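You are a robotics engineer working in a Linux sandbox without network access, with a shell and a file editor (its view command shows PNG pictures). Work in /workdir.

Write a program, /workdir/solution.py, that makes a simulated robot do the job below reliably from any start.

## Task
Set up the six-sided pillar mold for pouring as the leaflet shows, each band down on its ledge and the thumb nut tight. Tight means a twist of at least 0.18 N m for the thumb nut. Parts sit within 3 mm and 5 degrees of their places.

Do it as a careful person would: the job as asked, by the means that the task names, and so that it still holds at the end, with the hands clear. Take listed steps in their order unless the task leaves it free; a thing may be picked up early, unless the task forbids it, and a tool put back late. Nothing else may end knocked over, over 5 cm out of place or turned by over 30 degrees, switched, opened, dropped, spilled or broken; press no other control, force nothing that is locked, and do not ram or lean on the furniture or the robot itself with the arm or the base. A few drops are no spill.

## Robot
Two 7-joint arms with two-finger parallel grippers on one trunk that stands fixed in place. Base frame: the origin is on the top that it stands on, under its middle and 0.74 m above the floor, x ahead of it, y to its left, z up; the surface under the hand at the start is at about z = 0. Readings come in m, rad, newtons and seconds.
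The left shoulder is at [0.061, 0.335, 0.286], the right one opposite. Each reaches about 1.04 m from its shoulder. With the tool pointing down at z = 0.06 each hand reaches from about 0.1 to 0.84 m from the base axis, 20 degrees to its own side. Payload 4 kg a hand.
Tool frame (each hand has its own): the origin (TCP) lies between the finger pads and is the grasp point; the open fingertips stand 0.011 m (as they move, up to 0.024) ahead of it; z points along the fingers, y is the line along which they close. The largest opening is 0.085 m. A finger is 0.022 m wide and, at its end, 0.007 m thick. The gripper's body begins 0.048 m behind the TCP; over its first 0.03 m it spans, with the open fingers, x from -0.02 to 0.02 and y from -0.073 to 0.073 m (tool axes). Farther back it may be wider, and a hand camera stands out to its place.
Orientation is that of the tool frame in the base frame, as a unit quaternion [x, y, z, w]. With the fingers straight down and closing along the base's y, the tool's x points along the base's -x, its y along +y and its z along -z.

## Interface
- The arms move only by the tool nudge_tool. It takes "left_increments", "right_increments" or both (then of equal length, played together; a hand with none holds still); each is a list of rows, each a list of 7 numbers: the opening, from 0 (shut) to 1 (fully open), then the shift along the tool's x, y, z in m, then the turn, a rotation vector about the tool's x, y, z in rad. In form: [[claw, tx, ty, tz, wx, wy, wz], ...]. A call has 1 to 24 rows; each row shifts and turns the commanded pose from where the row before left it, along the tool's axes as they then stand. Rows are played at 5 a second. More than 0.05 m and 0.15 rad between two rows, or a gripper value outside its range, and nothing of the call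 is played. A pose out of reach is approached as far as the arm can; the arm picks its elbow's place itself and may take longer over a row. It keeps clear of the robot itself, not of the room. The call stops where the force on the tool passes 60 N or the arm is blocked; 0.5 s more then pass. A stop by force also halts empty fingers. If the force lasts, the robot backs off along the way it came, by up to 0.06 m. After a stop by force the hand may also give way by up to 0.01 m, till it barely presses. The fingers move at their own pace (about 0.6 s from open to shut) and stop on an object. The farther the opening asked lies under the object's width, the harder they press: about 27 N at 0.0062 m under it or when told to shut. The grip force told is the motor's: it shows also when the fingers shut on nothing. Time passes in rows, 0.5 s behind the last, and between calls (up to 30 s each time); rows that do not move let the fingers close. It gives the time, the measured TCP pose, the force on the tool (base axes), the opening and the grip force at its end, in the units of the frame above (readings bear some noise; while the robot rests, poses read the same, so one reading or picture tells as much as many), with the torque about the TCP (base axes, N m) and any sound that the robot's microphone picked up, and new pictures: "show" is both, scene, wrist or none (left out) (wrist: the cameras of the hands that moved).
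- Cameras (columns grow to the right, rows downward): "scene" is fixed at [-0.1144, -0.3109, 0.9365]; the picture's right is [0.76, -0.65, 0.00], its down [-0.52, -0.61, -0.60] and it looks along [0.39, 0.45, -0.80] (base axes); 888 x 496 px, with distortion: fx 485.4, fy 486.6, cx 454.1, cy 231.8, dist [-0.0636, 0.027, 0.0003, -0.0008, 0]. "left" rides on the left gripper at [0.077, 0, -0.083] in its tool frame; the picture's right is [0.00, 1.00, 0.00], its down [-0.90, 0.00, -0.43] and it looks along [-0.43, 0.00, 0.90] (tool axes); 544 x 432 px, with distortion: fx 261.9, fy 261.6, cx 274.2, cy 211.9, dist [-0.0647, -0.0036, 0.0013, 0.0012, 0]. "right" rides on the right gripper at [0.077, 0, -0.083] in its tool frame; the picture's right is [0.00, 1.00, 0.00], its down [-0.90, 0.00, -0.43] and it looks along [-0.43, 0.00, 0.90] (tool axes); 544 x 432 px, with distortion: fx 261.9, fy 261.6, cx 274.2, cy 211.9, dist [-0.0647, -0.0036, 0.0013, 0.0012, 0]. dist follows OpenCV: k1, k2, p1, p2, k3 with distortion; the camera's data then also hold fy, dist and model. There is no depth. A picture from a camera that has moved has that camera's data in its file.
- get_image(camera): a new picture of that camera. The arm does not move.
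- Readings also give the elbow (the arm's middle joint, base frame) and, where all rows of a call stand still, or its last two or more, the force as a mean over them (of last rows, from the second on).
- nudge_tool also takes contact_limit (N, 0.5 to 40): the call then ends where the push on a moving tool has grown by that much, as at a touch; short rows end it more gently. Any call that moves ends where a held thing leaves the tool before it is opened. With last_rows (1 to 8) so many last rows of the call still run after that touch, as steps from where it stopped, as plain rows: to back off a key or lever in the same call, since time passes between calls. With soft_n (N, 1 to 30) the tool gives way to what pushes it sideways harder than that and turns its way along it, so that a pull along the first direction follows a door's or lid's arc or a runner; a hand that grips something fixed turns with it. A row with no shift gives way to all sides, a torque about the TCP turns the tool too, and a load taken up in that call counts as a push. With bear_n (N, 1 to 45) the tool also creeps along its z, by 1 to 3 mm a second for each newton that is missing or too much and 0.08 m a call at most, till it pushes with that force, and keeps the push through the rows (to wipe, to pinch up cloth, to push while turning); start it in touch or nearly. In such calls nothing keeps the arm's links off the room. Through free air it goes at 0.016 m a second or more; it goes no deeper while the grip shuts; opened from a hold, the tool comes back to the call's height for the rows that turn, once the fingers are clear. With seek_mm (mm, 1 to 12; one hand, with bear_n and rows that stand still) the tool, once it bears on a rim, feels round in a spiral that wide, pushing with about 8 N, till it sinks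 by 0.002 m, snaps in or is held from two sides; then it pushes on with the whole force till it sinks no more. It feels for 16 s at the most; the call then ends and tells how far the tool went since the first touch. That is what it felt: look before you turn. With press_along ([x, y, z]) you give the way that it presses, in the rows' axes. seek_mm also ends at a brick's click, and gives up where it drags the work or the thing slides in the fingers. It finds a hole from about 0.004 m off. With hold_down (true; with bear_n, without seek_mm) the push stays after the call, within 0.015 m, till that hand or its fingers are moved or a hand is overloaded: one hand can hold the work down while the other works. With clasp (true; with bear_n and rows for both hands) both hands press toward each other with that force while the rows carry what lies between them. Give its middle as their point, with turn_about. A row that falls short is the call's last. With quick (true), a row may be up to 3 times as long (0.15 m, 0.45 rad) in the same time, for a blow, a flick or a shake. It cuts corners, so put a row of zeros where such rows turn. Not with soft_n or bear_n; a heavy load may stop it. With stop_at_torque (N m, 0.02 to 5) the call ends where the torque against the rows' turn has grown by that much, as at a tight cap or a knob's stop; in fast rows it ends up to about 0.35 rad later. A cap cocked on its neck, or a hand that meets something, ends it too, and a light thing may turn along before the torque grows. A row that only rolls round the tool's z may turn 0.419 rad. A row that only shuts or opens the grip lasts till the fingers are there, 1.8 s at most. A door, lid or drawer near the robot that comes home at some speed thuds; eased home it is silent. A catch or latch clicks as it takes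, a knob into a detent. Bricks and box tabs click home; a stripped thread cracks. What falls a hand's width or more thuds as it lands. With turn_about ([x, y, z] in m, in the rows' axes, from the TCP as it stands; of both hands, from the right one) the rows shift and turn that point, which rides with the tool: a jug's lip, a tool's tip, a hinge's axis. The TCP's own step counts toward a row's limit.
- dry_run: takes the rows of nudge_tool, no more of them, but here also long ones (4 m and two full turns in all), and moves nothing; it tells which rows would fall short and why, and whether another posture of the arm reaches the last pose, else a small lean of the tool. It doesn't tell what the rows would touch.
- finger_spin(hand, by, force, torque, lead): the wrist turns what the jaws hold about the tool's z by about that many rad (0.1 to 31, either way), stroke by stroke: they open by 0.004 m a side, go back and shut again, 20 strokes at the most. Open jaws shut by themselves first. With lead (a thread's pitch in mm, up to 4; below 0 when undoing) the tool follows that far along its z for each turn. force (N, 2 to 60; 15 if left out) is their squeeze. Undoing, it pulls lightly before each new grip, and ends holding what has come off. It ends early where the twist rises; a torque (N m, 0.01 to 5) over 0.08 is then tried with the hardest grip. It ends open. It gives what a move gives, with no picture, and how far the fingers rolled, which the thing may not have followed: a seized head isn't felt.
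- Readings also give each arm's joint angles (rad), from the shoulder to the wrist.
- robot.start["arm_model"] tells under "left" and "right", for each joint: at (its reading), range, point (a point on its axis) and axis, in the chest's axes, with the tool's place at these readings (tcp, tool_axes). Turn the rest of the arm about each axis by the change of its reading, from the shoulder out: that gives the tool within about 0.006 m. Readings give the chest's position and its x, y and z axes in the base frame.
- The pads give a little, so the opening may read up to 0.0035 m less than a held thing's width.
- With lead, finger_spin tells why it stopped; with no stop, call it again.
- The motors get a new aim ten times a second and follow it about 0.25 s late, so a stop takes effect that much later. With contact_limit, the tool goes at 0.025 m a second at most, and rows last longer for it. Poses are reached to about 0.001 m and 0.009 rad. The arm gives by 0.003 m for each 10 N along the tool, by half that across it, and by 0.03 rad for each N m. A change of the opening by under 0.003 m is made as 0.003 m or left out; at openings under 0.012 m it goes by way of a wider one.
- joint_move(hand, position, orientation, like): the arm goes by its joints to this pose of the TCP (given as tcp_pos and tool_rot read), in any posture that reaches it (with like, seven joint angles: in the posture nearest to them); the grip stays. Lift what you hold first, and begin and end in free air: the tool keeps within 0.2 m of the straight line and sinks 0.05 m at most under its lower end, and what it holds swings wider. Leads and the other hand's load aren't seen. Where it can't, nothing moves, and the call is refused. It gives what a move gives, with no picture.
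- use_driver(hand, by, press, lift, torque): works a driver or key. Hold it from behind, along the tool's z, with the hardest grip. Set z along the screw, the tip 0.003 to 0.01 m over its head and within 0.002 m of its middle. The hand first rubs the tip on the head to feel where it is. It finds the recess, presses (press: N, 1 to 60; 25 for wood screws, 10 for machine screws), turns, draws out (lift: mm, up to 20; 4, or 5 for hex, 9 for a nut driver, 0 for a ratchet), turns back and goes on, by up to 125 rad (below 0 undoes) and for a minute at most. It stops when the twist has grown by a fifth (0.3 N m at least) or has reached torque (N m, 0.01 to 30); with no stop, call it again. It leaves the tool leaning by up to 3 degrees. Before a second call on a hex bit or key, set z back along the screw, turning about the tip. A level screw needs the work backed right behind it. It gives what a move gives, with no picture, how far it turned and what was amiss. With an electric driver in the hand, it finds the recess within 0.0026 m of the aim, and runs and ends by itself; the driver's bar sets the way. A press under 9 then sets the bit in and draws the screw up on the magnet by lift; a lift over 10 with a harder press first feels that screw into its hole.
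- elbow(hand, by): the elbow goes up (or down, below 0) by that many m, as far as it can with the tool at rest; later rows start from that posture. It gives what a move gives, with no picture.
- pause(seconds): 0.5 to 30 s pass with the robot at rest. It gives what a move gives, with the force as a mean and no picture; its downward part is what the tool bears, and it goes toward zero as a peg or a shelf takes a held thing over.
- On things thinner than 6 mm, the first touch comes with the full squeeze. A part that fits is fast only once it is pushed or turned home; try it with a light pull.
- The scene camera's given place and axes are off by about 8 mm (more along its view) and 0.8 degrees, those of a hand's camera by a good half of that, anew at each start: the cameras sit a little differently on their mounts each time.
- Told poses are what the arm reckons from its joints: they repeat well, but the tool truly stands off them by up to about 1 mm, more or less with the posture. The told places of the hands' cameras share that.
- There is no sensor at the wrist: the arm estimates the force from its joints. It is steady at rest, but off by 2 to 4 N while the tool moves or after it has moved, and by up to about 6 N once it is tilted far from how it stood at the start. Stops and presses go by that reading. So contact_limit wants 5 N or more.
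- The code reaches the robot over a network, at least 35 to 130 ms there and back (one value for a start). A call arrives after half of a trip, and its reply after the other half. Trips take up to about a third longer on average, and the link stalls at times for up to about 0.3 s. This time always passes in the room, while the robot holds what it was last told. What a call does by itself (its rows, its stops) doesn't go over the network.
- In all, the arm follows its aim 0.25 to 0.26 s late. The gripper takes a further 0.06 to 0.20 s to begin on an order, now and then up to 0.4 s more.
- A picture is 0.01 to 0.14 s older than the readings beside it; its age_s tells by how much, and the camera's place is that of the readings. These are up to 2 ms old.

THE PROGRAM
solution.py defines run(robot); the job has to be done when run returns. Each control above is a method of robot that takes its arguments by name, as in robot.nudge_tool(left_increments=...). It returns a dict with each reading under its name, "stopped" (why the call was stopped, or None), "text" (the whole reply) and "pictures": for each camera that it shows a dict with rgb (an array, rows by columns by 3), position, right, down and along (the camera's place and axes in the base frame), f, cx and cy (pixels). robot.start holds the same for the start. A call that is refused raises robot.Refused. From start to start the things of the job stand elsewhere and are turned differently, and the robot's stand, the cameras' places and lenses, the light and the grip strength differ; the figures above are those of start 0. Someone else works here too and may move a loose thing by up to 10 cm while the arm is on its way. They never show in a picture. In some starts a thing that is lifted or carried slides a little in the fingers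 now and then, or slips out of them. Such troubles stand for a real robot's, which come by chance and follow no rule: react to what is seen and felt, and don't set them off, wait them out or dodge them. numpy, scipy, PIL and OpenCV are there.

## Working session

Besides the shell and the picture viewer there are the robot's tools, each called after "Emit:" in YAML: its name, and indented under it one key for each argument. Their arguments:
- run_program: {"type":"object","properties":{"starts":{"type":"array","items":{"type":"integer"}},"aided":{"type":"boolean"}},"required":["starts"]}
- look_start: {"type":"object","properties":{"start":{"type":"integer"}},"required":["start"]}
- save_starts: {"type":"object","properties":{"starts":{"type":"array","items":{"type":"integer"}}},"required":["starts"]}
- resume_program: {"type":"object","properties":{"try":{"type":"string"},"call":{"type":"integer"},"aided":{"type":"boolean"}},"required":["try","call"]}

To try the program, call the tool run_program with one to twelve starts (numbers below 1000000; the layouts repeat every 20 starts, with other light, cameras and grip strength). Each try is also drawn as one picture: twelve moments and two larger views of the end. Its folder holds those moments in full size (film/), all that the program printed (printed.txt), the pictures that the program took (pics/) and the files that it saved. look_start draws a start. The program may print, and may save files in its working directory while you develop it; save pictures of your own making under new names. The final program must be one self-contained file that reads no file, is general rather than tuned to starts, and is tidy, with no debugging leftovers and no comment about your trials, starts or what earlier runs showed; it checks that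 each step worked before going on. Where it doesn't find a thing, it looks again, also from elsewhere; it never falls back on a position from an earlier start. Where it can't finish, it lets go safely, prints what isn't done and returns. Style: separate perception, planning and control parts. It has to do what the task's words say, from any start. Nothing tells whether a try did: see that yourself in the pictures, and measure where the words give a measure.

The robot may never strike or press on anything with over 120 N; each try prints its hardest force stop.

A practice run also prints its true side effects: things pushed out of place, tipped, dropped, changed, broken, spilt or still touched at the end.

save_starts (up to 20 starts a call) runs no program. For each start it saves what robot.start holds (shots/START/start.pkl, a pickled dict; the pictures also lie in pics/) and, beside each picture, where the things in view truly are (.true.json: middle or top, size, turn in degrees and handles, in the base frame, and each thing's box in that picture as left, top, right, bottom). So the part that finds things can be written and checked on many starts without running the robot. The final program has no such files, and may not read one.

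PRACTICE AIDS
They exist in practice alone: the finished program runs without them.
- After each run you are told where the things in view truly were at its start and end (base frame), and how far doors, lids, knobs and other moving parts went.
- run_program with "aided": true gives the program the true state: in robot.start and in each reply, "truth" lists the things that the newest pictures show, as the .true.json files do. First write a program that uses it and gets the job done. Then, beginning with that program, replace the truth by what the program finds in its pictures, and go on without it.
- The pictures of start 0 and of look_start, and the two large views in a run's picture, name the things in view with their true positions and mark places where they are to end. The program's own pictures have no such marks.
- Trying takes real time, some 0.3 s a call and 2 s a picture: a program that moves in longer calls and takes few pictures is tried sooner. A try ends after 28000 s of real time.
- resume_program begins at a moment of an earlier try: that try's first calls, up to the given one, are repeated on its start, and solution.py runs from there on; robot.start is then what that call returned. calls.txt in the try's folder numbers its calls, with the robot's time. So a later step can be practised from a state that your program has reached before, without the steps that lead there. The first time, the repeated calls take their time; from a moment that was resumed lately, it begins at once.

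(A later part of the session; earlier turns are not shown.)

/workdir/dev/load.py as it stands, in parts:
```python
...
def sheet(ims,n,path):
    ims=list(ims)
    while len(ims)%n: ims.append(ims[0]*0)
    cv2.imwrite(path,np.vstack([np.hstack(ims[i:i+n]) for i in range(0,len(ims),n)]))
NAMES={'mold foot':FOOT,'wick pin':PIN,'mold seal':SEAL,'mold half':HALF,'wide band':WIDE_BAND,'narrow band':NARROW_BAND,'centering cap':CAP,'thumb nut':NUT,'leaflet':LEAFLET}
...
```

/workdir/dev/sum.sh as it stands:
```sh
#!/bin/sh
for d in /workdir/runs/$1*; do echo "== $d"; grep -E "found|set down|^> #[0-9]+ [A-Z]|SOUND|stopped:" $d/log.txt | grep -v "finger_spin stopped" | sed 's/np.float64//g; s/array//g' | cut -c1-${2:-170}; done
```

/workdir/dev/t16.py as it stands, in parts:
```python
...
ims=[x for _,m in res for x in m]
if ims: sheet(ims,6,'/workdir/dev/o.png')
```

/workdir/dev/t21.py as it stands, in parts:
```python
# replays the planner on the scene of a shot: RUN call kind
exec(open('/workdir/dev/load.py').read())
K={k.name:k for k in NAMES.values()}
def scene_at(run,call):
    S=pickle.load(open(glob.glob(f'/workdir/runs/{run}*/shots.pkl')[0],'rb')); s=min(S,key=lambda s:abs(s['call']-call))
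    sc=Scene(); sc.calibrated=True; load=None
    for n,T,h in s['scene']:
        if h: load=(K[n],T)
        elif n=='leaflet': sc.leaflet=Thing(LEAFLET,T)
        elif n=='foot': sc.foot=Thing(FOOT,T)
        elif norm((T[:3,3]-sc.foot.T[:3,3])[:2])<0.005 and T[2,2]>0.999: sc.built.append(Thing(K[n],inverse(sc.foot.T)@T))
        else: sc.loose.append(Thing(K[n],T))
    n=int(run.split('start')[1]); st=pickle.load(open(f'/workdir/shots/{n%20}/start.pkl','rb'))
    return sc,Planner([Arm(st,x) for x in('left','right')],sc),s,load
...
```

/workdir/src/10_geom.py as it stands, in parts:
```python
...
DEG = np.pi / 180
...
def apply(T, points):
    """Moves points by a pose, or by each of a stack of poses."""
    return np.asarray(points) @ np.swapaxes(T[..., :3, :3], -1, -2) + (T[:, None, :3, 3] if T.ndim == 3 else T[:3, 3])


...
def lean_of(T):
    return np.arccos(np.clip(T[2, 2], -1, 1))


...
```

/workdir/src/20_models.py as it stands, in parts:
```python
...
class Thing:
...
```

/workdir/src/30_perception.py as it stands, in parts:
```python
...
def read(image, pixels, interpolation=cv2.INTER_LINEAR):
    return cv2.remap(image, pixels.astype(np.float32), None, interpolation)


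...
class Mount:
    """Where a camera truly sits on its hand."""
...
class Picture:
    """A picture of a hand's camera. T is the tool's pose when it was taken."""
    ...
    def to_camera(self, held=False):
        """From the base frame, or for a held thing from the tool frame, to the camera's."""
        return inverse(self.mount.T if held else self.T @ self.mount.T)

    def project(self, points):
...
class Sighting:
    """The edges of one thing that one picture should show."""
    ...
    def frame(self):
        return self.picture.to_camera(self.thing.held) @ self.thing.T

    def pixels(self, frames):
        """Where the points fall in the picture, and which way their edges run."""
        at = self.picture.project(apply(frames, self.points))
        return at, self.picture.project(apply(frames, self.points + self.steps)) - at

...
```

Emit:
run_program:
  starts: [218,219,220,221,222,223,224,225]
  aided: true

```text
start 218: the program ran to its end; ended at 943 s after 457 calls; force stops 0; side effects: none; picture: runs/036_start218/film.png
truly, at the start (base frame, m): mold foot middle [0.267, -0.016, 0.015], turned 4.0 degrees; wick pin middle [0.031, 0.139, 0.064], turned 160.0 degrees; mold seal middle [0.201, 0.321, 0.012], turned 10.0 degrees; mold half middle [0.317, 0.301, 0.055], turned 1.0 degrees; mold half middle [0.212, 0.186, 0.055], turned -59.0 degrees; wide band middle [0.206, -0.268, 0.008], turned 154.0 degrees; narrow band middle [0.396, -0.147, 0.008], turned 61.0 degrees; centering cap middle [0.307, 0.212, 0.008], turned 38.0 degrees; thumb nut middle [0.139, -0.031, 0.01], turned 172.0 degrees; leaflet middle [0.504, 0.184, 0.133], turned -94.0 degrees
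truly, at the end (base frame, m): mold foot middle [0.267, -0.016, 0.015], turned 4.0 degrees; mold half middle [0.266, -0.002, 0.075], turned 3.0 degrees; mold half middle [0.268, -0.03, 0.075], turned -177.0 degrees; wide band middle [0.267, -0.016, 0.05], turned -117.0 degrees; narrow band middle [0.267, -0.016, 0.104], turned 63.0 degrees; centering cap middle [0.267, -0.016, 0.127], turned 3.0 degrees; thumb nut middle [0.267, -0.016, 0.145], turned 159.0 degrees
#31 Leaving out a view: the left hand did not get to its place.
#272 Test drop narrow band 5 16 [ 0.367 -0.119  0.213]
#272 Setback: test drop.
#273 Setback: the narrow band is not in the hand.
#422 Twist on the nut: 0.06 N m. -0.026250000000000002 [ 0.096  0.086  0.096  0.106 -0.024 -0.004  0.126]
#450 Twist on the nut: 0.27 N m. 0.020000000000000004 [0.26 0.08 0.37 0.27 0.34 0.22 0.16]
#457 The mold is set up.

start 219: the program ran to its end; ended at 1357 s after 738 calls; force stops 0; side effects: none; picture: runs/036_start219/film.png
truly, at the start (base frame, m): mold foot middle [0.376, -0.031, 0.015], turned 71.0 degrees; wick pin middle [0.162, -0.216, 0.064], turned -99.0 degrees; mold seal middle [0.541, 0.02, 0.012], turned -71.0 degrees; mold half middle [0.123, -0.02, 0.055], turned -165.0 degrees; mold half middle [0.093, 0.071, 0.055], turned 109.0 degrees; wide band middle [0.511, -0.225, 0.008], turned -36.0 degrees; narrow band middle [0.635, -0.134, 0.008], turned -15.0 degrees; centering cap middle [0.635, -0.235, 0.008], turned 166.0 degrees; thumb nut middle [0.737, 0.043, 0.01], turned 104.0 degrees; leaflet middle [0.393, 0.214, 0.133], turned 5.0 degrees
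truly, at the end (base frame, m): mold foot middle [0.376, -0.031, 0.015], turned 72.0 degrees; mold half middle [0.39, -0.035, 0.075], turned -109.0 degrees; mold half middle [0.363, -0.026, 0.075], turned 71.0 degrees; wide band middle [0.377, -0.031, 0.05], turned 71.0 degrees; narrow band middle [0.377, -0.031, 0.104], turned 11.0 degrees; centering cap middle [0.377, -0.03, 0.128], turned -109.0 degrees; thumb nut middle [0.285, -0.088, 0.01], turned -139.0 degrees; fall candle middle [0.334, 0.587, 0.084], turned -6.0 degrees; pillar candle middle [0.34, 0.79, 0.196], turned -50.0 degrees; pillar candle middle [0.23, 0.79, 0.211], turned 114.0 degrees; fall candle middle [0.476, 0.585, 0.084], turned 0.0 degrees; pillar candle middle [0.45, 0.79, 0.181], turned -130.0 degrees; fall candle middle [0.192, 0.585, 0.084], turned 9.0 degrees; display riser middle [0.405, 0.79, 0.088], turned 0.0 degrees; fall candle middle [0.618, 0.585, 0.084], turned 7.0 degrees
#92 Setback: the seal does not show between the fingers.
#178 Test drop mold half 10 18 [ 0.284 -0.033  0.31 ]
#178 Setback: test drop.
#179 Setback: the mold half is not in the hand.
#436 Test drop thumb nut 1 13 [ 0.199 -0.088  0.145]
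#436 Setback: test drop.
#438 Setback: the thumb nut is not in the hand.
#505 Setback: the left hand was stopped: stopped in row 7 (left hand): the held thing left the tool; the commanded pose is now the measured one.
#506 Setback: the thumb nut is not in the hand.
#557 Setback: the thumb nut is not where it was.
#651 Setback: the thumb nut does not show between the fingers.
#678 Setback: the thumb nut is not where it was.
#730 Giving up: the thumb nut could not be built in.
#738 Not done: thumb nut

start 220: the program ran to its end; ended at 1535 s after 813 calls; force stops 0; side effects: none; picture: runs/036_start220/film.png
truly, at the start (base frame, m): mold foot middle [0.355, 0.058, 0.015], turned -83.0 degrees; wick pin middle [0.26, 0.39, 0.064], turned -117.0 degrees; mold seal middle [0.363, 0.416, 0.012], turned -113.0 degrees; mold half middle [0.145, 0.212, 0.055], turned -168.0 degrees; mold half middle [0.332, 0.236, 0.055], turned 65.0 degrees; wide band middle [0.161, 0.138, 0.008], turned 0.0 degrees; narrow band middle [0.239, -0.21, 0.008], turned -7.0 degrees; centering cap middle [0.37, -0.274, 0.008], turned -147.0 degrees; thumb nut middle [0.191, 0.053, 0.01], turned -136.0 degrees; leaflet middle [0.591, 0.079, 0.133], turned -99.0 degrees
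truly, at the end (base frame, m): mold foot middle [0.355, 0.058, 0.015], turned -83.0 degrees; mold half middle [0.349, 0.045, 0.075], turned 156.0 degrees; mold half middle [0.361, 0.071, 0.075], turned -24.0 degrees; wide band middle [0.355, 0.058, 0.05], turned -24.0 degrees; narrow band middle [0.355, 0.057, 0.104], turned 36.0 degrees; centering cap middle [0.355, 0.057, 0.127], turned -144.0 degrees; thumb nut middle [0.366, 0.055, 0.147], turned -157.0 degrees
#306 Test drop centering cap 10 24 [ 0.363 -0.139  0.213]
#306 Setback: test drop.
#307 Setback: the centering cap is not in the hand.
#438 Test drop thumb nut 2 12 [0.19  0.049 0.18 ]
#438 Setback: test drop.
#439 Setback: the thumb nut is not in the hand.
#512 Setback: the right hand did not get to its place.
#637 Twist on the nut: 0.07 N m. 0.048749999999999995 [0.041 0.011 0.021 0.131 0.001 0.101 0.081]
#643 Setback: the thumb nut does not show on the mold.
#719 Leaving out a view: the right hand did not get to its place.
#812 Giving up: the thumb nut could not be built in.
#813 Not done: thumb nut

start 221: the program ran to its end; ended at 956 s after 436 calls; force stops 0; side effects: none; picture: runs/036_start221/film.png
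truly, at the start (base frame, m): mold foot middle [0.243, 0.049, 0.015], turned -91.0 degrees; wick pin middle [0.383, -0.028, 0.064], turned -15.0 degrees; mold seal middle [0.053, 0.129, 0.012], turned -61.0 degrees; mold half middle [0.248, 0.209, 0.055], turned 72.0 degrees; mold half middle [0.37, 0.198, 0.055], turned -52.0 degrees; wide band middle [0.119, -0.216, 0.008], turned 29.0 degrees; narrow band middle [0.108, -0.052, 0.008], turned -166.0 degrees; centering cap middle [0.4, -0.131, 0.008], turned -26.0 degrees; thumb nut middle [0.331, -0.267, 0.01], turned 137.0 degrees; leaflet middle [0.564, 0.053, 0.133], turned -87.0 degrees
truly, at the end (base frame, m): mold foot middle [0.243, 0.049, 0.015], turned -91.0 degrees; mold half middle [0.235, 0.037, 0.075], turned 147.0 degrees; mold half middle [0.25, 0.061, 0.075], turned -33.0 degrees; wide band middle [0.242, 0.049, 0.05], turned 28.0 degrees; narrow band middle [0.243, 0.048, 0.104], turned 147.0 degrees; centering cap middle [0.243, 0.048, 0.127], turned -33.0 degrees; thumb nut middle [0.243, 0.049, 0.145], turned -152.0 degrees
#102 Test drop seal 23 28 [0.235 0.053 0.217]
#102 Setback: test drop.
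#103 Setback: the seal is not in the hand.
#249 Setback: the wide band does not show between the fingers.
#334 Test drop centering cap 10 15 [0.261 0.026 0.213]
#334 Setback: test drop.
#335 Setback: the centering cap is not in the hand.
#429 Twist on the nut: 0.32 N m. 0.01875 [0.151 0.231 0.441 0.471]
#436 The mold is set up.

start 222: the program ran to its end; ended at 1022 s after 490 calls; force stops 0; side effects: none; picture: runs/036_start222/film.png
truly, at the start (base frame, m): mold foot middle [0.393, 0.024, 0.015], turned -71.0 degrees; wick pin middle [0.404, 0.206, 0.064], turned 93.0 degrees; mold seal middle [0.313, 0.289, 0.012], turned -161.0 degrees; mold half middle [0.262, 0.11, 0.055], turned 84.0 degrees; mold half middle [0.334, 0.446, 0.055], turned 71.0 degrees; wide band middle [0.246, -0.013, 0.008], turned 2.0 degrees; narrow band middle [0.111, -0.028, 0.008], turned -36.0 degrees; centering cap middle [0.474, -0.166, 0.008], turned 177.0 degrees; thumb nut middle [0.151, 0.102, 0.01], turned 83.0 degrees; leaflet middle [0.613, 0.158, 0.133], turned -93.0 degrees
truly, at the end (base frame, m): mold foot middle [0.393, 0.024, 0.015], turned -72.0 degrees; wick pin middle [0.393, 0.024, 0.078], turned -13.0 degrees; mold half middle [0.38, 0.02, 0.075], turned 108.0 degrees; mold half middle [0.407, 0.029, 0.075], turned -72.0 degrees; wide band middle [0.393, 0.024, 0.05], turned 48.0 degrees; narrow band middle [0.393, 0.024, 0.104], turned -12.0 degrees; centering cap middle [0.393, 0.024, 0.127], turned -72.0 degrees; thumb nut middle [0.393, 0.024, 0.145], turned 79.0 degrees
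#247 The wide band stopped 17.2 mm high.
#256 The wide band stopped 16.2 mm high.
#306 Setback: the centering cap does not show between the fingers.
#325 Test drop centering cap 6 13 [ 0.405 -0.067  0.212]
#325 Setback: test drop.
#326 Setback: the centering cap is not in the hand.
#483 Twist on the nut: 0.32 N m. -0.10250000000000001 [0.323 0.363 0.253 0.113 0.383 0.302 0.552]
#490 The mold is set up.

start 223: the program ran to its end; ended at 789 s after 381 calls; force stops 0; side effects: none; picture: runs/036_start223/film.png
truly, at the start (base frame, m): mold foot middle [0.394, -0.104, 0.015], turned 76.0 degrees; wick pin middle [0.185, -0.013, 0.064], turned 44.0 degrees; mold seal middle [0.403, 0.112, 0.012], turned -1.0 degrees; mold half middle [0.395, 0.035, 0.055], turned 127.0 degrees; mold half middle [0.217, 0.1, 0.055], turned -159.0 degrees; wide band middle [0.27, -0.354, 0.008], turned -8.0 degrees; narrow band middle [0.299, -0.247, 0.008], turned 98.0 degrees; centering cap middle [0.179, -0.208, 0.008], turned 161.0 degrees; thumb nut middle [0.267, -0.172, 0.01], turned -167.0 degrees; leaflet middle [0.605, -0.046, 0.133], turned -88.0 degrees
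truly, at the end (base frame, m): mold foot middle [0.394, -0.104, 0.015], turned 76.0 degrees; wick pin middle [0.394, -0.104, 0.078], turned 14.0 degrees; mold half middle [0.404, -0.094, 0.075], turned -45.0 degrees; mold half middle [0.384, -0.114, 0.075], turned 135.0 degrees; wide band middle [0.394, -0.104, 0.05], turned 135.0 degrees; narrow band middle [0.394, -0.104, 0.104], turned -165.0 degrees; centering cap middle [0.394, -0.104, 0.127], turned -165.0 degrees; thumb nut middle [0.394, -0.104, 0.145], turned -120.0 degrees
#221 Setback: the wide band does not show between the fingers.
#374 Twist on the nut: 0.36 N m. -0.058750000000000004 [0.349 0.409 0.299 0.379]
#381 The mold is set up.

start 224: the program ran to its end; ended at 1898 s after 951 calls; force stops 0; side effects: hm half1 was dropped, not set down; hm nut was dropped, not set down; hm half2 was dropped, not set down; picture: runs/036_start224/film.png
truly, at the start (base frame, m): mold foot middle [0.373, 0.02, 0.015], turned 83.0 degrees; wick pin middle [0.155, 0.057, 0.064], turned 76.0 degrees; mold seal middle [0.39, -0.172, 0.012], turned -148.0 degrees; mold half middle [0.163, -0.162, 0.055], turned -125.0 degrees; mold half middle [0.252, -0.077, 0.055], turned 69.0 degrees; wide band middle [0.637, -0.081, 0.008], turned 115.0 degrees; narrow band middle [0.679, -0.205, 0.008], turned -32.0 degrees; centering cap middle [0.629, 0.085, 0.008], turned -73.0 degrees; thumb nut middle [0.723, 0.079, 0.01], turned -23.0 degrees; leaflet middle [0.469, 0.246, 0.133], turned -1.0 degrees; fall candle middle [0.576, 0.585, 0.084], turned 0.0 degrees; fall candle middle [0.434, 0.587, 0.084], turned -6.0 degrees
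truly, at the end (base frame, m): mold foot middle [0.373, 0.02, 0.015], turned 83.0 degrees; mold half middle [0.382, 0.031, 0.075], turned -36.0 degrees; mold half middle [0.365, 0.008, 0.075], turned 144.0 degrees; wide band middle [0.374, 0.02, 0.05], turned -156.0 degrees; narrow band middle [0.374, 0.02, 0.104], turned 83.0 degrees; centering cap middle [0.374, 0.019, 0.128], turned -156.0 degrees; thumb nut middle [0.5, -0.12, 0.014], turned 142.0 degrees; pillar candle middle [0.33, 0.79, 0.211], turned 114.0 degrees; fall candle middle [0.292, 0.585, 0.084], turned 9.0 degrees; fall candle middle [0.434, 0.587, 0.084], turned -6.0 degrees; pillar candle middle [0.44, 0.79, 0.196], turned -50.0 degrees; fall candle middle [0.576, 0.585, 0.084], turned 0.0 degrees; pillar candle middle [0.55, 0.79, 0.181], turned -130.0 degrees; display riser middle [0.505, 0.79, 0.088], turned 0.0 degrees; leaflet middle [0.468, 0.248, 0.133], turned -1.0 degrees
#102 Test drop seal 9 13 [0.373 0.019 0.218]
#102 Setback: test drop.
#103 Setback: the seal is not in the hand.
#162 Setback: the seal is not between the fingers as it should be.
#192 Setback: the seal is not between the fingers as it should be.
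#316 Test drop mold half 11 12 [0.353 0.022 0.211]
#316 Setback: test drop.
#317 Setback: the mold half is not in the hand.
#375 Setback: the left hand was stopped: stopped in row 8 (left hand): the held thing left the tool; the commanded pose is now the measured one.
#376 Setback: the mold half is not in the hand.
#408 Setback: the mold half is not in the hand.
#666 Test drop thumb nut 12 18 [0.437 0.031 0.216]
#666 Setback: test drop.
#667 Setback: the thumb nut is not in the hand.
#699 Setback: the thumb nut is not in the hand.
#761 Setback: the left hand was stopped: stopped in row 9 (left hand): the held thing left the tool; the commanded pose is now the measured one.
#762 Setback: the thumb nut is not in the hand.
#854 Setback: the right hand was stopped: stopped in row 10 (right hand): the held thing left the tool; the commanded pose is now the measured one.
#855 Setback: the thumb nut is not in the hand.
#940 Setback: the right hand has no free way.
#942 Setback: the right hand has no free way.
#944 Setback: the right hand has no free way.
#946 Setback: the right hand has no free way.
#948 Setback: the right hand has no free way.
#950 Setback: the right hand has no free way.
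#950 Giving up: the thumb nut could not be built in.
#951 Not done: thumb nut

start 225: the program ran to its end; ended at 1166 s after 456 calls; force stops 0; side effects: none; picture: runs/036_start225/film.png
truly, at the start (base frame, m): mold foot middle [0.176, -0.157, 0.015], turned 30.0 degrees; wick pin middle [0.453, -0.04, 0.064], turned 71.0 degrees; mold seal middle [0.343, 0.035, 0.012], turned -110.0 degrees; mold half middle [0.438, -0.186, 0.055], turned -19.0 degrees; mold half middle [0.285, 0.133, 0.055], turned -31.0 degrees; wide band middle [0.675, 0.06, 0.008], turned 132.0 degrees; narrow band middle [0.558, 0.03, 0.008], turned -21.0 degrees; centering cap middle [0.558, -0.123, 0.008], turned 50.0 degrees; thumb nut middle [0.784, -0.09, 0.01], turned 16.0 degrees; leaflet middle [0.535, 0.276, 0.133], turned 0.0 degrees
truly, at the end (base frame, m): mold foot middle [0.176, -0.157, 0.015], turned 30.0 degrees; wick pin middle [0.176, -0.156, 0.078], turned 89.0 degrees; mold seal middle [0.175, -0.157, 0.029], turned 150.0 degrees; mold half middle [0.183, -0.144, 0.075], turned -30.0 degrees; mold half middle [0.154, -0.244, 0.028], turned 165.0 degrees; wide band middle [0.675, 0.06, 0.008], turned 132.0 degrees; narrow band middle [0.558, 0.03, 0.008], turned -21.0 degrees; centering cap middle [0.558, -0.123, 0.008], turned 50.0 degrees; thumb nut middle [0.784, -0.09, 0.01], turned 16.0 degrees; pillar candle middle [0.33, 0.79, 0.211], turned 114.0 degrees; fall candle middle [0.292, 0.585, 0.084], turned 9.0 degrees; fall candle middle [0.434, 0.587, 0.084], turned -6.0 degrees; pillar candle middle [0.44, 0.79, 0.196], turned -50.0 degrees; fall candle middle [0.15, 0.588, 0.084], turned -8.0 degrees; fall candle middle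 [0.576, 0.585, 0.084], turned 0.0 degrees; pillar candle middle [0.55, 0.79, 0.181], turned -130.0 degrees
#160 Test drop mold half 3 13 [0.274 0.102 0.209]
#160 Setback: test drop.
#162 Setback: the mold half is not in the hand.
#220 Setback: the right hand has no free way.
#222 Setback: the right hand has no free way.
#225 Setback: the right hand has no free way.
#298 Test drop mold half 31 32 [ 0.167 -0.173  0.21 ]
#298 Setback: test drop.
#300 Setback: the mold half is not in the hand.
#317 Setback: the mold half is out of the hands' reach.
#332 Setback: the mold half is out of the hands' reach.
#347 Setback: the mold half is out of the hands' reach.
#362 Setback: the mold half is out of the hands' reach.
#377 Setback: the mold half is out of the hands' reach.
#392 Setback: the mold half is out of the hands' reach.
#407 Setback: the mold half is out of the hands' reach.
#422 Setback: the mold half is out of the hands' reach.
#438 Setback: the mold half is out of the hands' reach.
#454 Setback: the mold half is out of the hands' reach.
#454 Giving up: the mold half could not be built in.
#456 Not done: mold half, wide band, narrow band, centering cap, thumb nut
```

```bash
cd /workdir; ls runs/036_start224; dev/sum.sh 036_start224 200; grep -E "grasp|load " runs/036_start224/log.txt | sed 's/array//g' | awk '{n=substr($1,2)+0; if (n>280 && n<480) print}' | cut -c1-150
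```

```text
calls.txt
film
film.png
log.txt
pics
printed.txt
shots.pkl
solution.py
== /workdir/runs/036_start224
   #101 SOUND heard: thud
> #102 Test drop seal 9 13 [0.373 0.019 0.218]
> #102 Setback: test drop.
> #103 Setback: the seal is not in the hand.
   #112 found seal 4 [(143, (0.61)), (143, (0.61))] [(([ 0.402, -0.061,  0.023]), 29)]
   #120 found seal 3 [(176, (0.74)), (176, (0.74))] [(([ 0.401, -0.061,  0.012]), 180)]
   #144 set down [ 0.44  -0.15   0.022] 98 [-89. -58.   1.]
> #162 Setback: the seal is not between the fingers as it should be.
   #171 found seal 4 [(149, (0.64)), (133, (0.65))] [(([ 0.441, -0.15 ,  0.022]), 98)]
   #177 found seal 3 [(175, (0.65)), (154, (0.65))] [(([ 0.441, -0.151,  0.022]), 98)]
> #192 Setback: the seal is not between the fingers as it should be.
   #201 found seal 4 [(146, (0.63)), (138, (0.62))] [(([ 0.441, -0.151,  0.022]), 98)]
   #207 found seal 3 [(177, (0.66)), (154, (0.65))] [(([ 0.441, -0.151,  0.022]), 98)]
   #234 set down [ 0.44  -0.15   0.012] 0 [-30.  39.  -0.]
   #315 SOUND heard: thud
> #316 Test drop mold half 11 12 [0.353 0.022 0.211]
> #316 Setback: test drop.
> #317 Setback: the mold half is not in the hand.
   #326 found mold half 4 [(85, (0.32)), (5, (0.32))] [(([0.366, 0.014, 0.081]), 13), (([ 0.144, -0.193,  0.072]), 138)]
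   #332 found mold half 3 [(97, (0.36)), (31, (0.25))] [(([0.366, 0.014, 0.082]), 12)]
   #356 set down [ 0.303 -0.157  0.055] 0 [121.   0.  -0.]
   #375 SOUND heard: thud, thud
   #375 nudge_tool stopped: stopped in row 8 (left hand): the held thing left the tool; the commanded pose is now the measured one [-0.8  2.2 -0.3]
> #375 Setback: the left hand was stopped: stopped in row 8 (left hand): the held thing left the tool; the commanded pose is now the measured one.
> #376 Setback: the mold half is not in the hand.
   #387 found mold half 4 [(418, (0.78)), (366, (0.78))] [(([ 0.19 , -0.295,  0.013]), 93)]
   #394 found mold half 3 [(459, (0.76)), (402, (0.77))] [(([ 0.19 , -0.294,  0.013]), 93), (([ 0.136, -0.299,  0.013]), 93)]
   #407 nudge_tool stopped: stopped in row 2 (left hand): the held thing left the tool; the commanded pose is now the measured one [-1.8  0.4 -0.7]
> #408 Setback: the mold half is not in the hand.
   #418 found mold half 4 [(405, (0.69)), (356, (0.7))] [(([ 0.357, -0.188,  0.013]), 93), (([ 0.077, -0.356,  0.055]), 0)]
   #424 found mold half 3 [(374, (0.65)), (327, (0.66))] [(([ 0.357, -0.188,  0.013]), 93)]
   #451 set down [ 0.507 -0.107  0.055] 0 [ 60. -56.   0.]
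   #508 set down [ 0.447 -0.137  0.055] 0 [ 64. -46.   0.]
   #665 SOUND heard: thud
> #666 Test drop thumb nut 12 18 [0.437 0.031 0.216]
> #666 Setback: test drop.
> #667 Setback: the thumb nut is not in the hand.
   #677 found thumb nut 4 [(72, (0.57)), (65, (0.55))] [(([0.574, 0.113, 0.014]), 90)]
   #685 found thumb nut 3 [(80, (0.49)), (79, (0.49))] [(([0.573, 0.116, 0.01 ]), 0)]
   #699 nudge_tool stopped: stopped in row 1 (left hand): the held thing left the tool; the commanded pose is now the measured one [-1.6 -0.5 -0.3]
> #699 Setback: the thumb nut is not in the hand.
   #709 found thumb nut 4 [(72, (0.54)), (72, (0.53))] [(([0.584, 0.132, 0.01 ]), 0)]
   #716 found thumb nut 3 [(111, (0.59)), (108, (0.58))] [(([0.582, 0.133, 0.01 ]), 180)]
   #744 set down [ 0.44 -0.15  0.01] 180 [ 59. -42.   1.]
   #761 SOUND heard: thud
   #761 nudge_tool stopped: stopped in row 9 (left hand): the held thing left the tool; the commanded pose is now the measured one [-2.5 -4.3  0.3]
> #761 Setback: the left hand was stopped: stopped in row 9 (left hand): the held thing left the tool; the commanded pose is now the measured one.
> #762 Setback: the thumb nut is not in the hand.
   #773 found thumb nut 4 [(82, (0.6)), (82, (0.6))] [(([ 0.3  , -0.099,  0.01 ]), 0)]
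   #780 found thumb nut 3 [(102, (0.61)), (94, (0.63))] [(([ 0.3  , -0.1  ,  0.014]), 90)]
   #803 set down [ 0.29  -0.15   0.014] 90 [-39.  -0.  -7.]
   #830 set down [ 0.5  -0.12  0.01] 0 [ -0. -58.   0.]
   #854 SOUND heard: thud
   #854 nudge_tool stopped: stopped in row 10 (right hand): the held thing left the tool; the commanded pose is now the measured one [-0.6 -0.7  2.1]
> #854 Setback: the right hand was stopped: stopped in row 10 (right hand): the held thing left the tool; the commanded pose is now the measured one.
> #855 Setback: the thumb nut is not in the hand.
   #864 found thumb nut 4 [(81, (0.57)), (81, (0.59))] [(([ 0.49 , -0.128,  0.01 ]), 180)]
   #871 found thumb nut 3 [(148, (0.7)), (147, (0.7))] [(([ 0.49 , -0.129,  0.01 ]), 180)]
   #897 set down [ 0.29 -0.15  0.01] 180 [-61. -42.   2.]
   #931 set down [ 0.5   -0.12   0.014] 90 [ 52. -51.   8.]
> #940 Setback: the right hand has no free way.
> #942 Setback: the right hand has no free way.
> #944 Setback: the right hand has no free way.
> #946 Setback: the right hand has no free way.
> #948 Setback: the right hand has no free way.
> #950 Setback: the right hand has no free way.
> #950 Giving up: the thumb nut could not be built in.
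> #951 Not done: thumb nut
   #295 grasp ('left', 'mold half', 0, ([-111.,    0.,    0.]), ([ 0.244, -0.075,  0.118]))
   #313 load mold half True agr 0.75 open 0.0028 drift [0. 0. 0.] [0. 0. 0.]
   #332 grasp ('right', 'mold half', 1, ([-34.,   8.,   2.]), ([ 0.379, -0.016,  0.139]))
   #346 load mold half True agr 0.49 open 0.0028 drift [0. 0. 0.] [0. 0. 0.]
   #349 load mold half True agr 0.38 open 0.0028 drift [5.8 0.2 5. ] [-0.2  4.7  0.6]
   #356 grasp ('left', 'mold half', 0, ([-125.,    0.,   -0.]), ([ 0.168, -0.169,  0.118]))
   #374 load mold half True agr 0.71 open 0.0028 drift [0. 0. 0.] [0. 0. 0.]
   #394 grasp ('left', 'mold half', 0, ([-120.,    0.,    0.]), ([ 0.309, -0.161,  0.118]))
   #424 grasp ('right', 'mold half', 4, ([-30.,  36.,  -0.]), ([ 0.369, -0.195,  0.033]))
   #442 load mold half True agr 0.60 open 0.0601 drift [0. 0. 0.] [0. 0. 0.]
   #446 load mold half True agr 0.49 open 0.0601 drift [-0.2  0.1  0.2] [ 0.2 -0.1 -0.1]
   #451 grasp ('right', 'mold half', 0, ([-30.,   0.,   0.]), ([ 0.511, -0.101,  0.118]))
   #463 load mold half True agr 0.68 open 0.0028 drift [0. 0. 0.] [0. 0. 0.]
   #466 load mold half True agr 0.58 open 0.0028 drift [-0.5 -0.   2.7] [ 0.3 -0.4 -0.5]
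   #470 load mold half True agr 0.55 open 0.0028 drift [-0.1  0.   2.6] [ 0.2 -0.2 -0.2]
```

View /workdir/runs/036_start224/film.png

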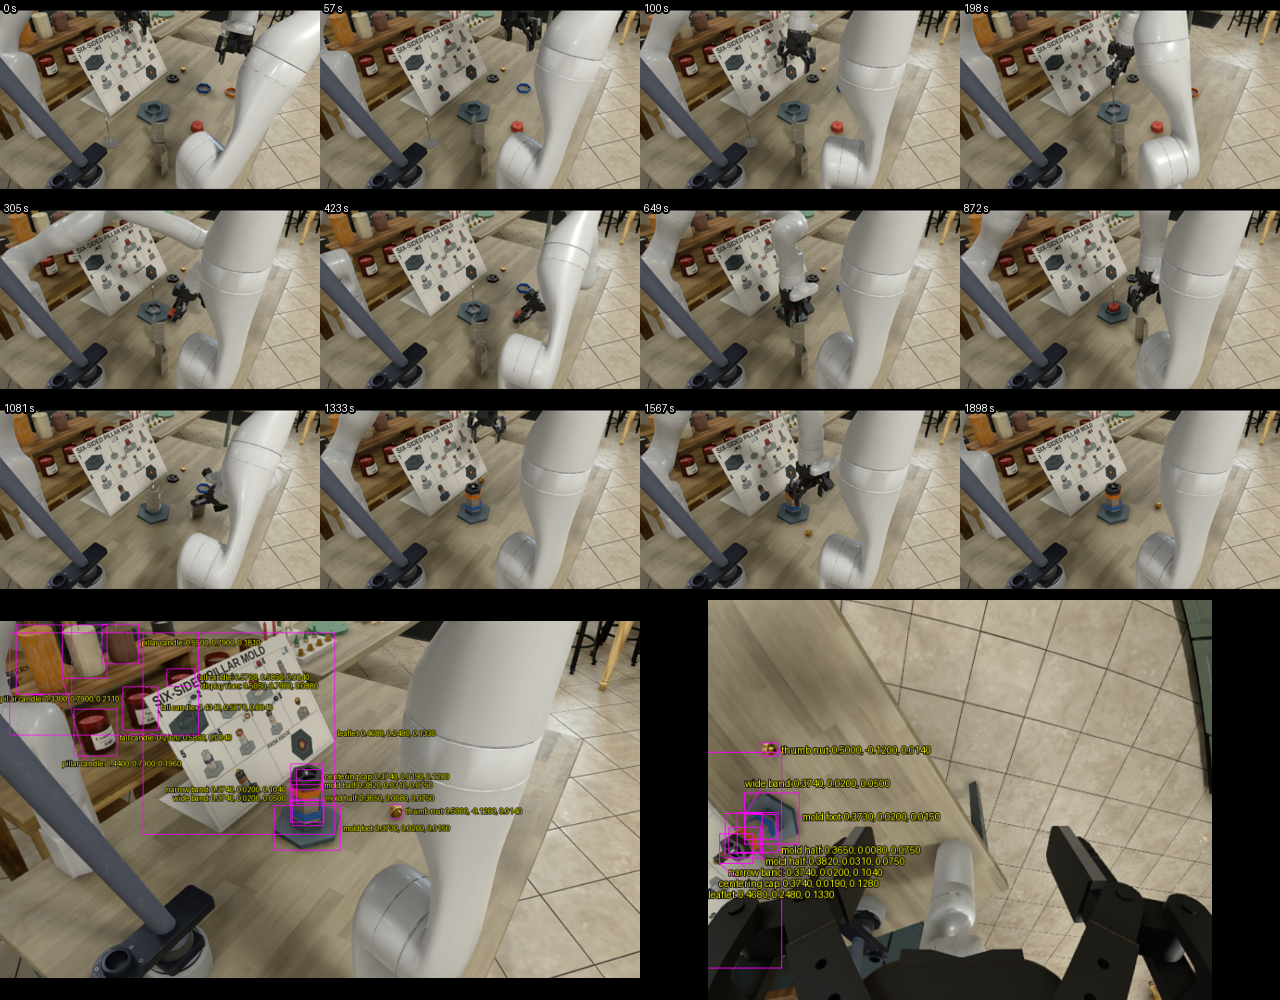

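```bash
cd /workdir; for n in 218 219 220; do dev/sum.sh 036_start$n 150 | grep -v "SOUND\|test drop"; done; cat > dev/nutcrops.py <<'EOF'
exec(open('/workdir/dev/load.py').read())
K={k.name:k for k in NAMES.values()}
run=sys.argv[1]; lo,hi=int(sys.argv[2]),int(sys.argv[3]); kind=sys.argv[4] if len(sys.argv)>4 else 'thumb nut'
S=pickle.load(open(glob.glob(f'/workdir/runs/{run}*/shots.pkl')[0],'rb'))
ims=[]; last=None
for s in S:
    if not lo<=s['call']<=hi: continue
    p=Picture(s,s['tcp'],Mount(s['mount']),s['opening'])
    th=[Thing(K[n],T,K[n].holds[0] if h else None) for n,T,h in s['scene'] if n==kind]
    tr=[t for t in s['truth'] or [] if t['name']==kind]
    if th: c=apply(p.to_camera(th[0].held),th[0].middle)
    elif tr: c=apply(p.to_camera(),tr[0]['centre'])
    else: continue
    u=p.project(c); r=int(p.focal[0]*0.6*K[kind].solid.size/c[2])+3
    im=cv2.getRectSubPix((255*(p.rgb[:,:,::-1]/255.)**0.7).astype(np.uint8),(2*r,2*r),tuple(map(float,u))); im=cv2.resize(im,(200,200),interpolation=cv2.INTER_CUBIC)
    for t in th:
        g=Sighting(p,t)
        if len(g.points):
            for q in g.pixels(g.frame())[0]: cv2.circle(im,tuple(int(v) for v in ((q-u)*100/r+99.5)*16),10,(0,255,0),-1,cv2.LINE_AA,4)
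    cv2.putText(im,'%d e%s t%s'%(s['call'],th and round(lean_of((p.T if th[0].held else np.eye(4))@th[0].T)/DEG),tr and tr[0].get('tilt')),(3,14),0,0.45,(0,0,255),1); ims.append(im)
sheet(ims,9,'/workdir/dev/o.png')
EOF
python dev/nutcrops.py 036_start224 667 950
```

```text
== /workdir/runs/036_start218
> #31 Leaving out a view: the left hand did not get to its place.
> #272 Test drop narrow band 5 16 [ 0.367 -0.119  0.213]
> #273 Setback: the narrow band is not in the hand.
   #282 found narrow band 4 [(429, (0.8)), (428, (0.8))] [(([ 0.397, -0.148,  0.008]), 0)]
   #289 found narrow band 3 [(559, (0.85)), (559, (0.85))] [(([ 0.397, -0.147,  0.008]), 0)]
   #378 set down [ 0.41 -0.15  0.01] 0 [-59.  -7.  -0.]
> #422 Twist on the nut: 0.06 N m. -0.026250000000000002 [ 0.096  0.086  0.096  0.106 -0.024 -0.004  0.126]
> #450 Twist on the nut: 0.27 N m. 0.020000000000000004 [0.26 0.08 0.37 0.27 0.34 0.22 0.16]
> #457 The mold is set up.
== /workdir/runs/036_start219
> #92 Setback: the seal does not show between the fingers.
> #178 Test drop mold half 10 18 [ 0.284 -0.033  0.31 ]
> #179 Setback: the mold half is not in the hand.
   #188 found mold half 4 [(88, (0.46)), (76, (0.46))] [(([ 0.449, -0.282,  0.013]), 93)]
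   #195 found mold half 3 [(370, (0.66)), (322, (0.66))] [(([ 0.448, -0.282,  0.013]), 93)]
   #254 set down [0.573 0.007 0.055] 0 [ 30. -46.   0.]
   #417 set down [ 0.2  -0.09  0.01] 0 [-30.  -3.   0.]
> #436 Test drop thumb nut 1 13 [ 0.199 -0.088  0.145]
> #438 Setback: the thumb nut is not in the hand.
   #448 found thumb nut 4 [(102, (0.68)), (100, (0.67))] [(([ 0.249, -0.124,  0.01 ]), 0)]
   #455 found thumb nut 3 [(148, (0.72)), (148, (0.71))] [(([ 0.249, -0.123,  0.01 ]), 180)]
   #478 set down [0.56  0.    0.014] 90 [ 52. -57.   8.]
   #505 nudge_tool stopped: stopped in row 7 (left hand): the held thing left the tool; the commanded pose is now the measured one [-1.7 -1.7  0.3]
> #505 Setback: the left hand was stopped: stopped in row 7 (left hand): the held thing left the tool; the commanded pose is now the measured one.
> #506 Setback: the thumb nut is not in the hand.
   #515 found thumb nut 4 [(75, (0.56)), (74, (0.56))] [(([0.603, 0.116, 0.01 ]), 0)]
   #523 found thumb nut 3 [(100, (0.58)), (99, (0.57))] [(([0.602, 0.119, 0.01 ]), 180)]
   #553 set down [ 0.2   -0.09   0.014] 90 [111.  47.  22.]
> #557 Setback: the thumb nut is not where it was.
   #567 found thumb nut 4 [(63, (0.55)), (62, (0.48))] [(([ 0.186, -0.096,  0.014]), 90)]
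   #573 found thumb nut 3 [(71, (0.5)), (71, (0.5))] [(([ 0.187, -0.099,  0.012]), 16)]
   #601 set down [ 0.2  -0.09  0.01] 0 [-28. -19.  -0.]
   #624 set down [ 0.2  -0.09  0.01] 0 [-120.  -26.    0.]
   #647 set down [ 0.2  -0.09  0.01] 0 [-30. -24.  -0.]
> #651 Setback: the thumb nut does not show between the fingers.
   #676 set down [ 0.2  -0.09  0.01] 0 [-119.  -25.    0.]
> #678 Setback: the thumb nut is not where it was.
   #687 found thumb nut 4 [(67, (0.52)), (67, (0.52))] [(([ 0.201, -0.095,  0.01 ]), 0)]
   #694 found thumb nut 3 [(76, (0.47)), (76, (0.47))] [(([ 0.2  , -0.096,  0.01 ]), 0)]
   #717 set down [ 0.2  -0.09  0.01] 0 [-118.   20.    1.]
> #730 Giving up: the thumb nut could not be built in.
   #731 nudge_tool stopped: stopped in row 14 (left hand): the held thing left the tool; the commanded pose is now the measured one [-1.4 -1.3  0.4]
> #738 Not done: thumb nut
== /workdir/runs/036_start220
> #306 Test drop centering cap 10 24 [ 0.363 -0.139  0.213]
> #307 Setback: the centering cap is not in the hand.
   #316 found centering cap 4 [(196, (0.41)), (195, (0.41))] [(([ 0.377, -0.143,  0.007]), 180)]
   #324 found centering cap 3 [(221, (0.4)), (219, (0.39))] [(([ 0.377, -0.143,  0.008]), 180)]
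   #347 set down [0.35  0.24  0.028] 90 [ 60. -54.   1.]
   #376 set down [ 0.32  -0.12   0.008] 0 [-30. -43.  -0.]
> #438 Test drop thumb nut 2 12 [0.19  0.049 0.18 ]
> #439 Setback: the thumb nut is not in the hand.
   #449 found thumb nut 4 [(84, (0.59)), (83, (0.58))] [(([0.226, 0.116, 0.01 ]), 180)]
   #456 found thumb nut 3 [(133, (0.66)), (132, (0.66))] [(([0.226, 0.116, 0.01 ]), 180)]
   #484 set down [ 0.32  -0.12   0.014] 90 [-37. -53.   8.]
> #512 Setback: the right hand did not get to its place.
   #524 set down [ 0.32  -0.12   0.012] 49 [122. -22.  -6.]
   #563 set down [ 0.32 -0.12  0.01] 0 [122. -25.  -2.]
   #592 set down [ 0.32 -0.12  0.01] 0 [-30. -29.  -0.]
> #637 Twist on the nut: 0.07 N m. 0.048749999999999995 [0.041 0.011 0.021 0.131 0.001 0.101 0.081]
> #643 Setback: the thumb nut does not show on the mold.
   #651 found thumb nut 4 [(0, (0.0)), (0, (0.0))] []
   #683 found thumb nut 14 [(1, (0.12)), (0, (0.1))] []
> #719 Leaving out a view: the right hand did not get to its place.
   #719 found thumb nut 13 [(1, (0.06)), (1, (0.05))] []
   #752 found thumb nut 14 [(1, (0.06)), (1, (0.06))] []
   #782 found thumb nut 14 [(3, (0.2)), (1, (0.08))] []
   #812 found thumb nut 14 [(5, (0.19)), (5, (0.19))] []
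> #812 Giving up: the thumb nut could not be built in.
> #813 Not done: thumb nut
```

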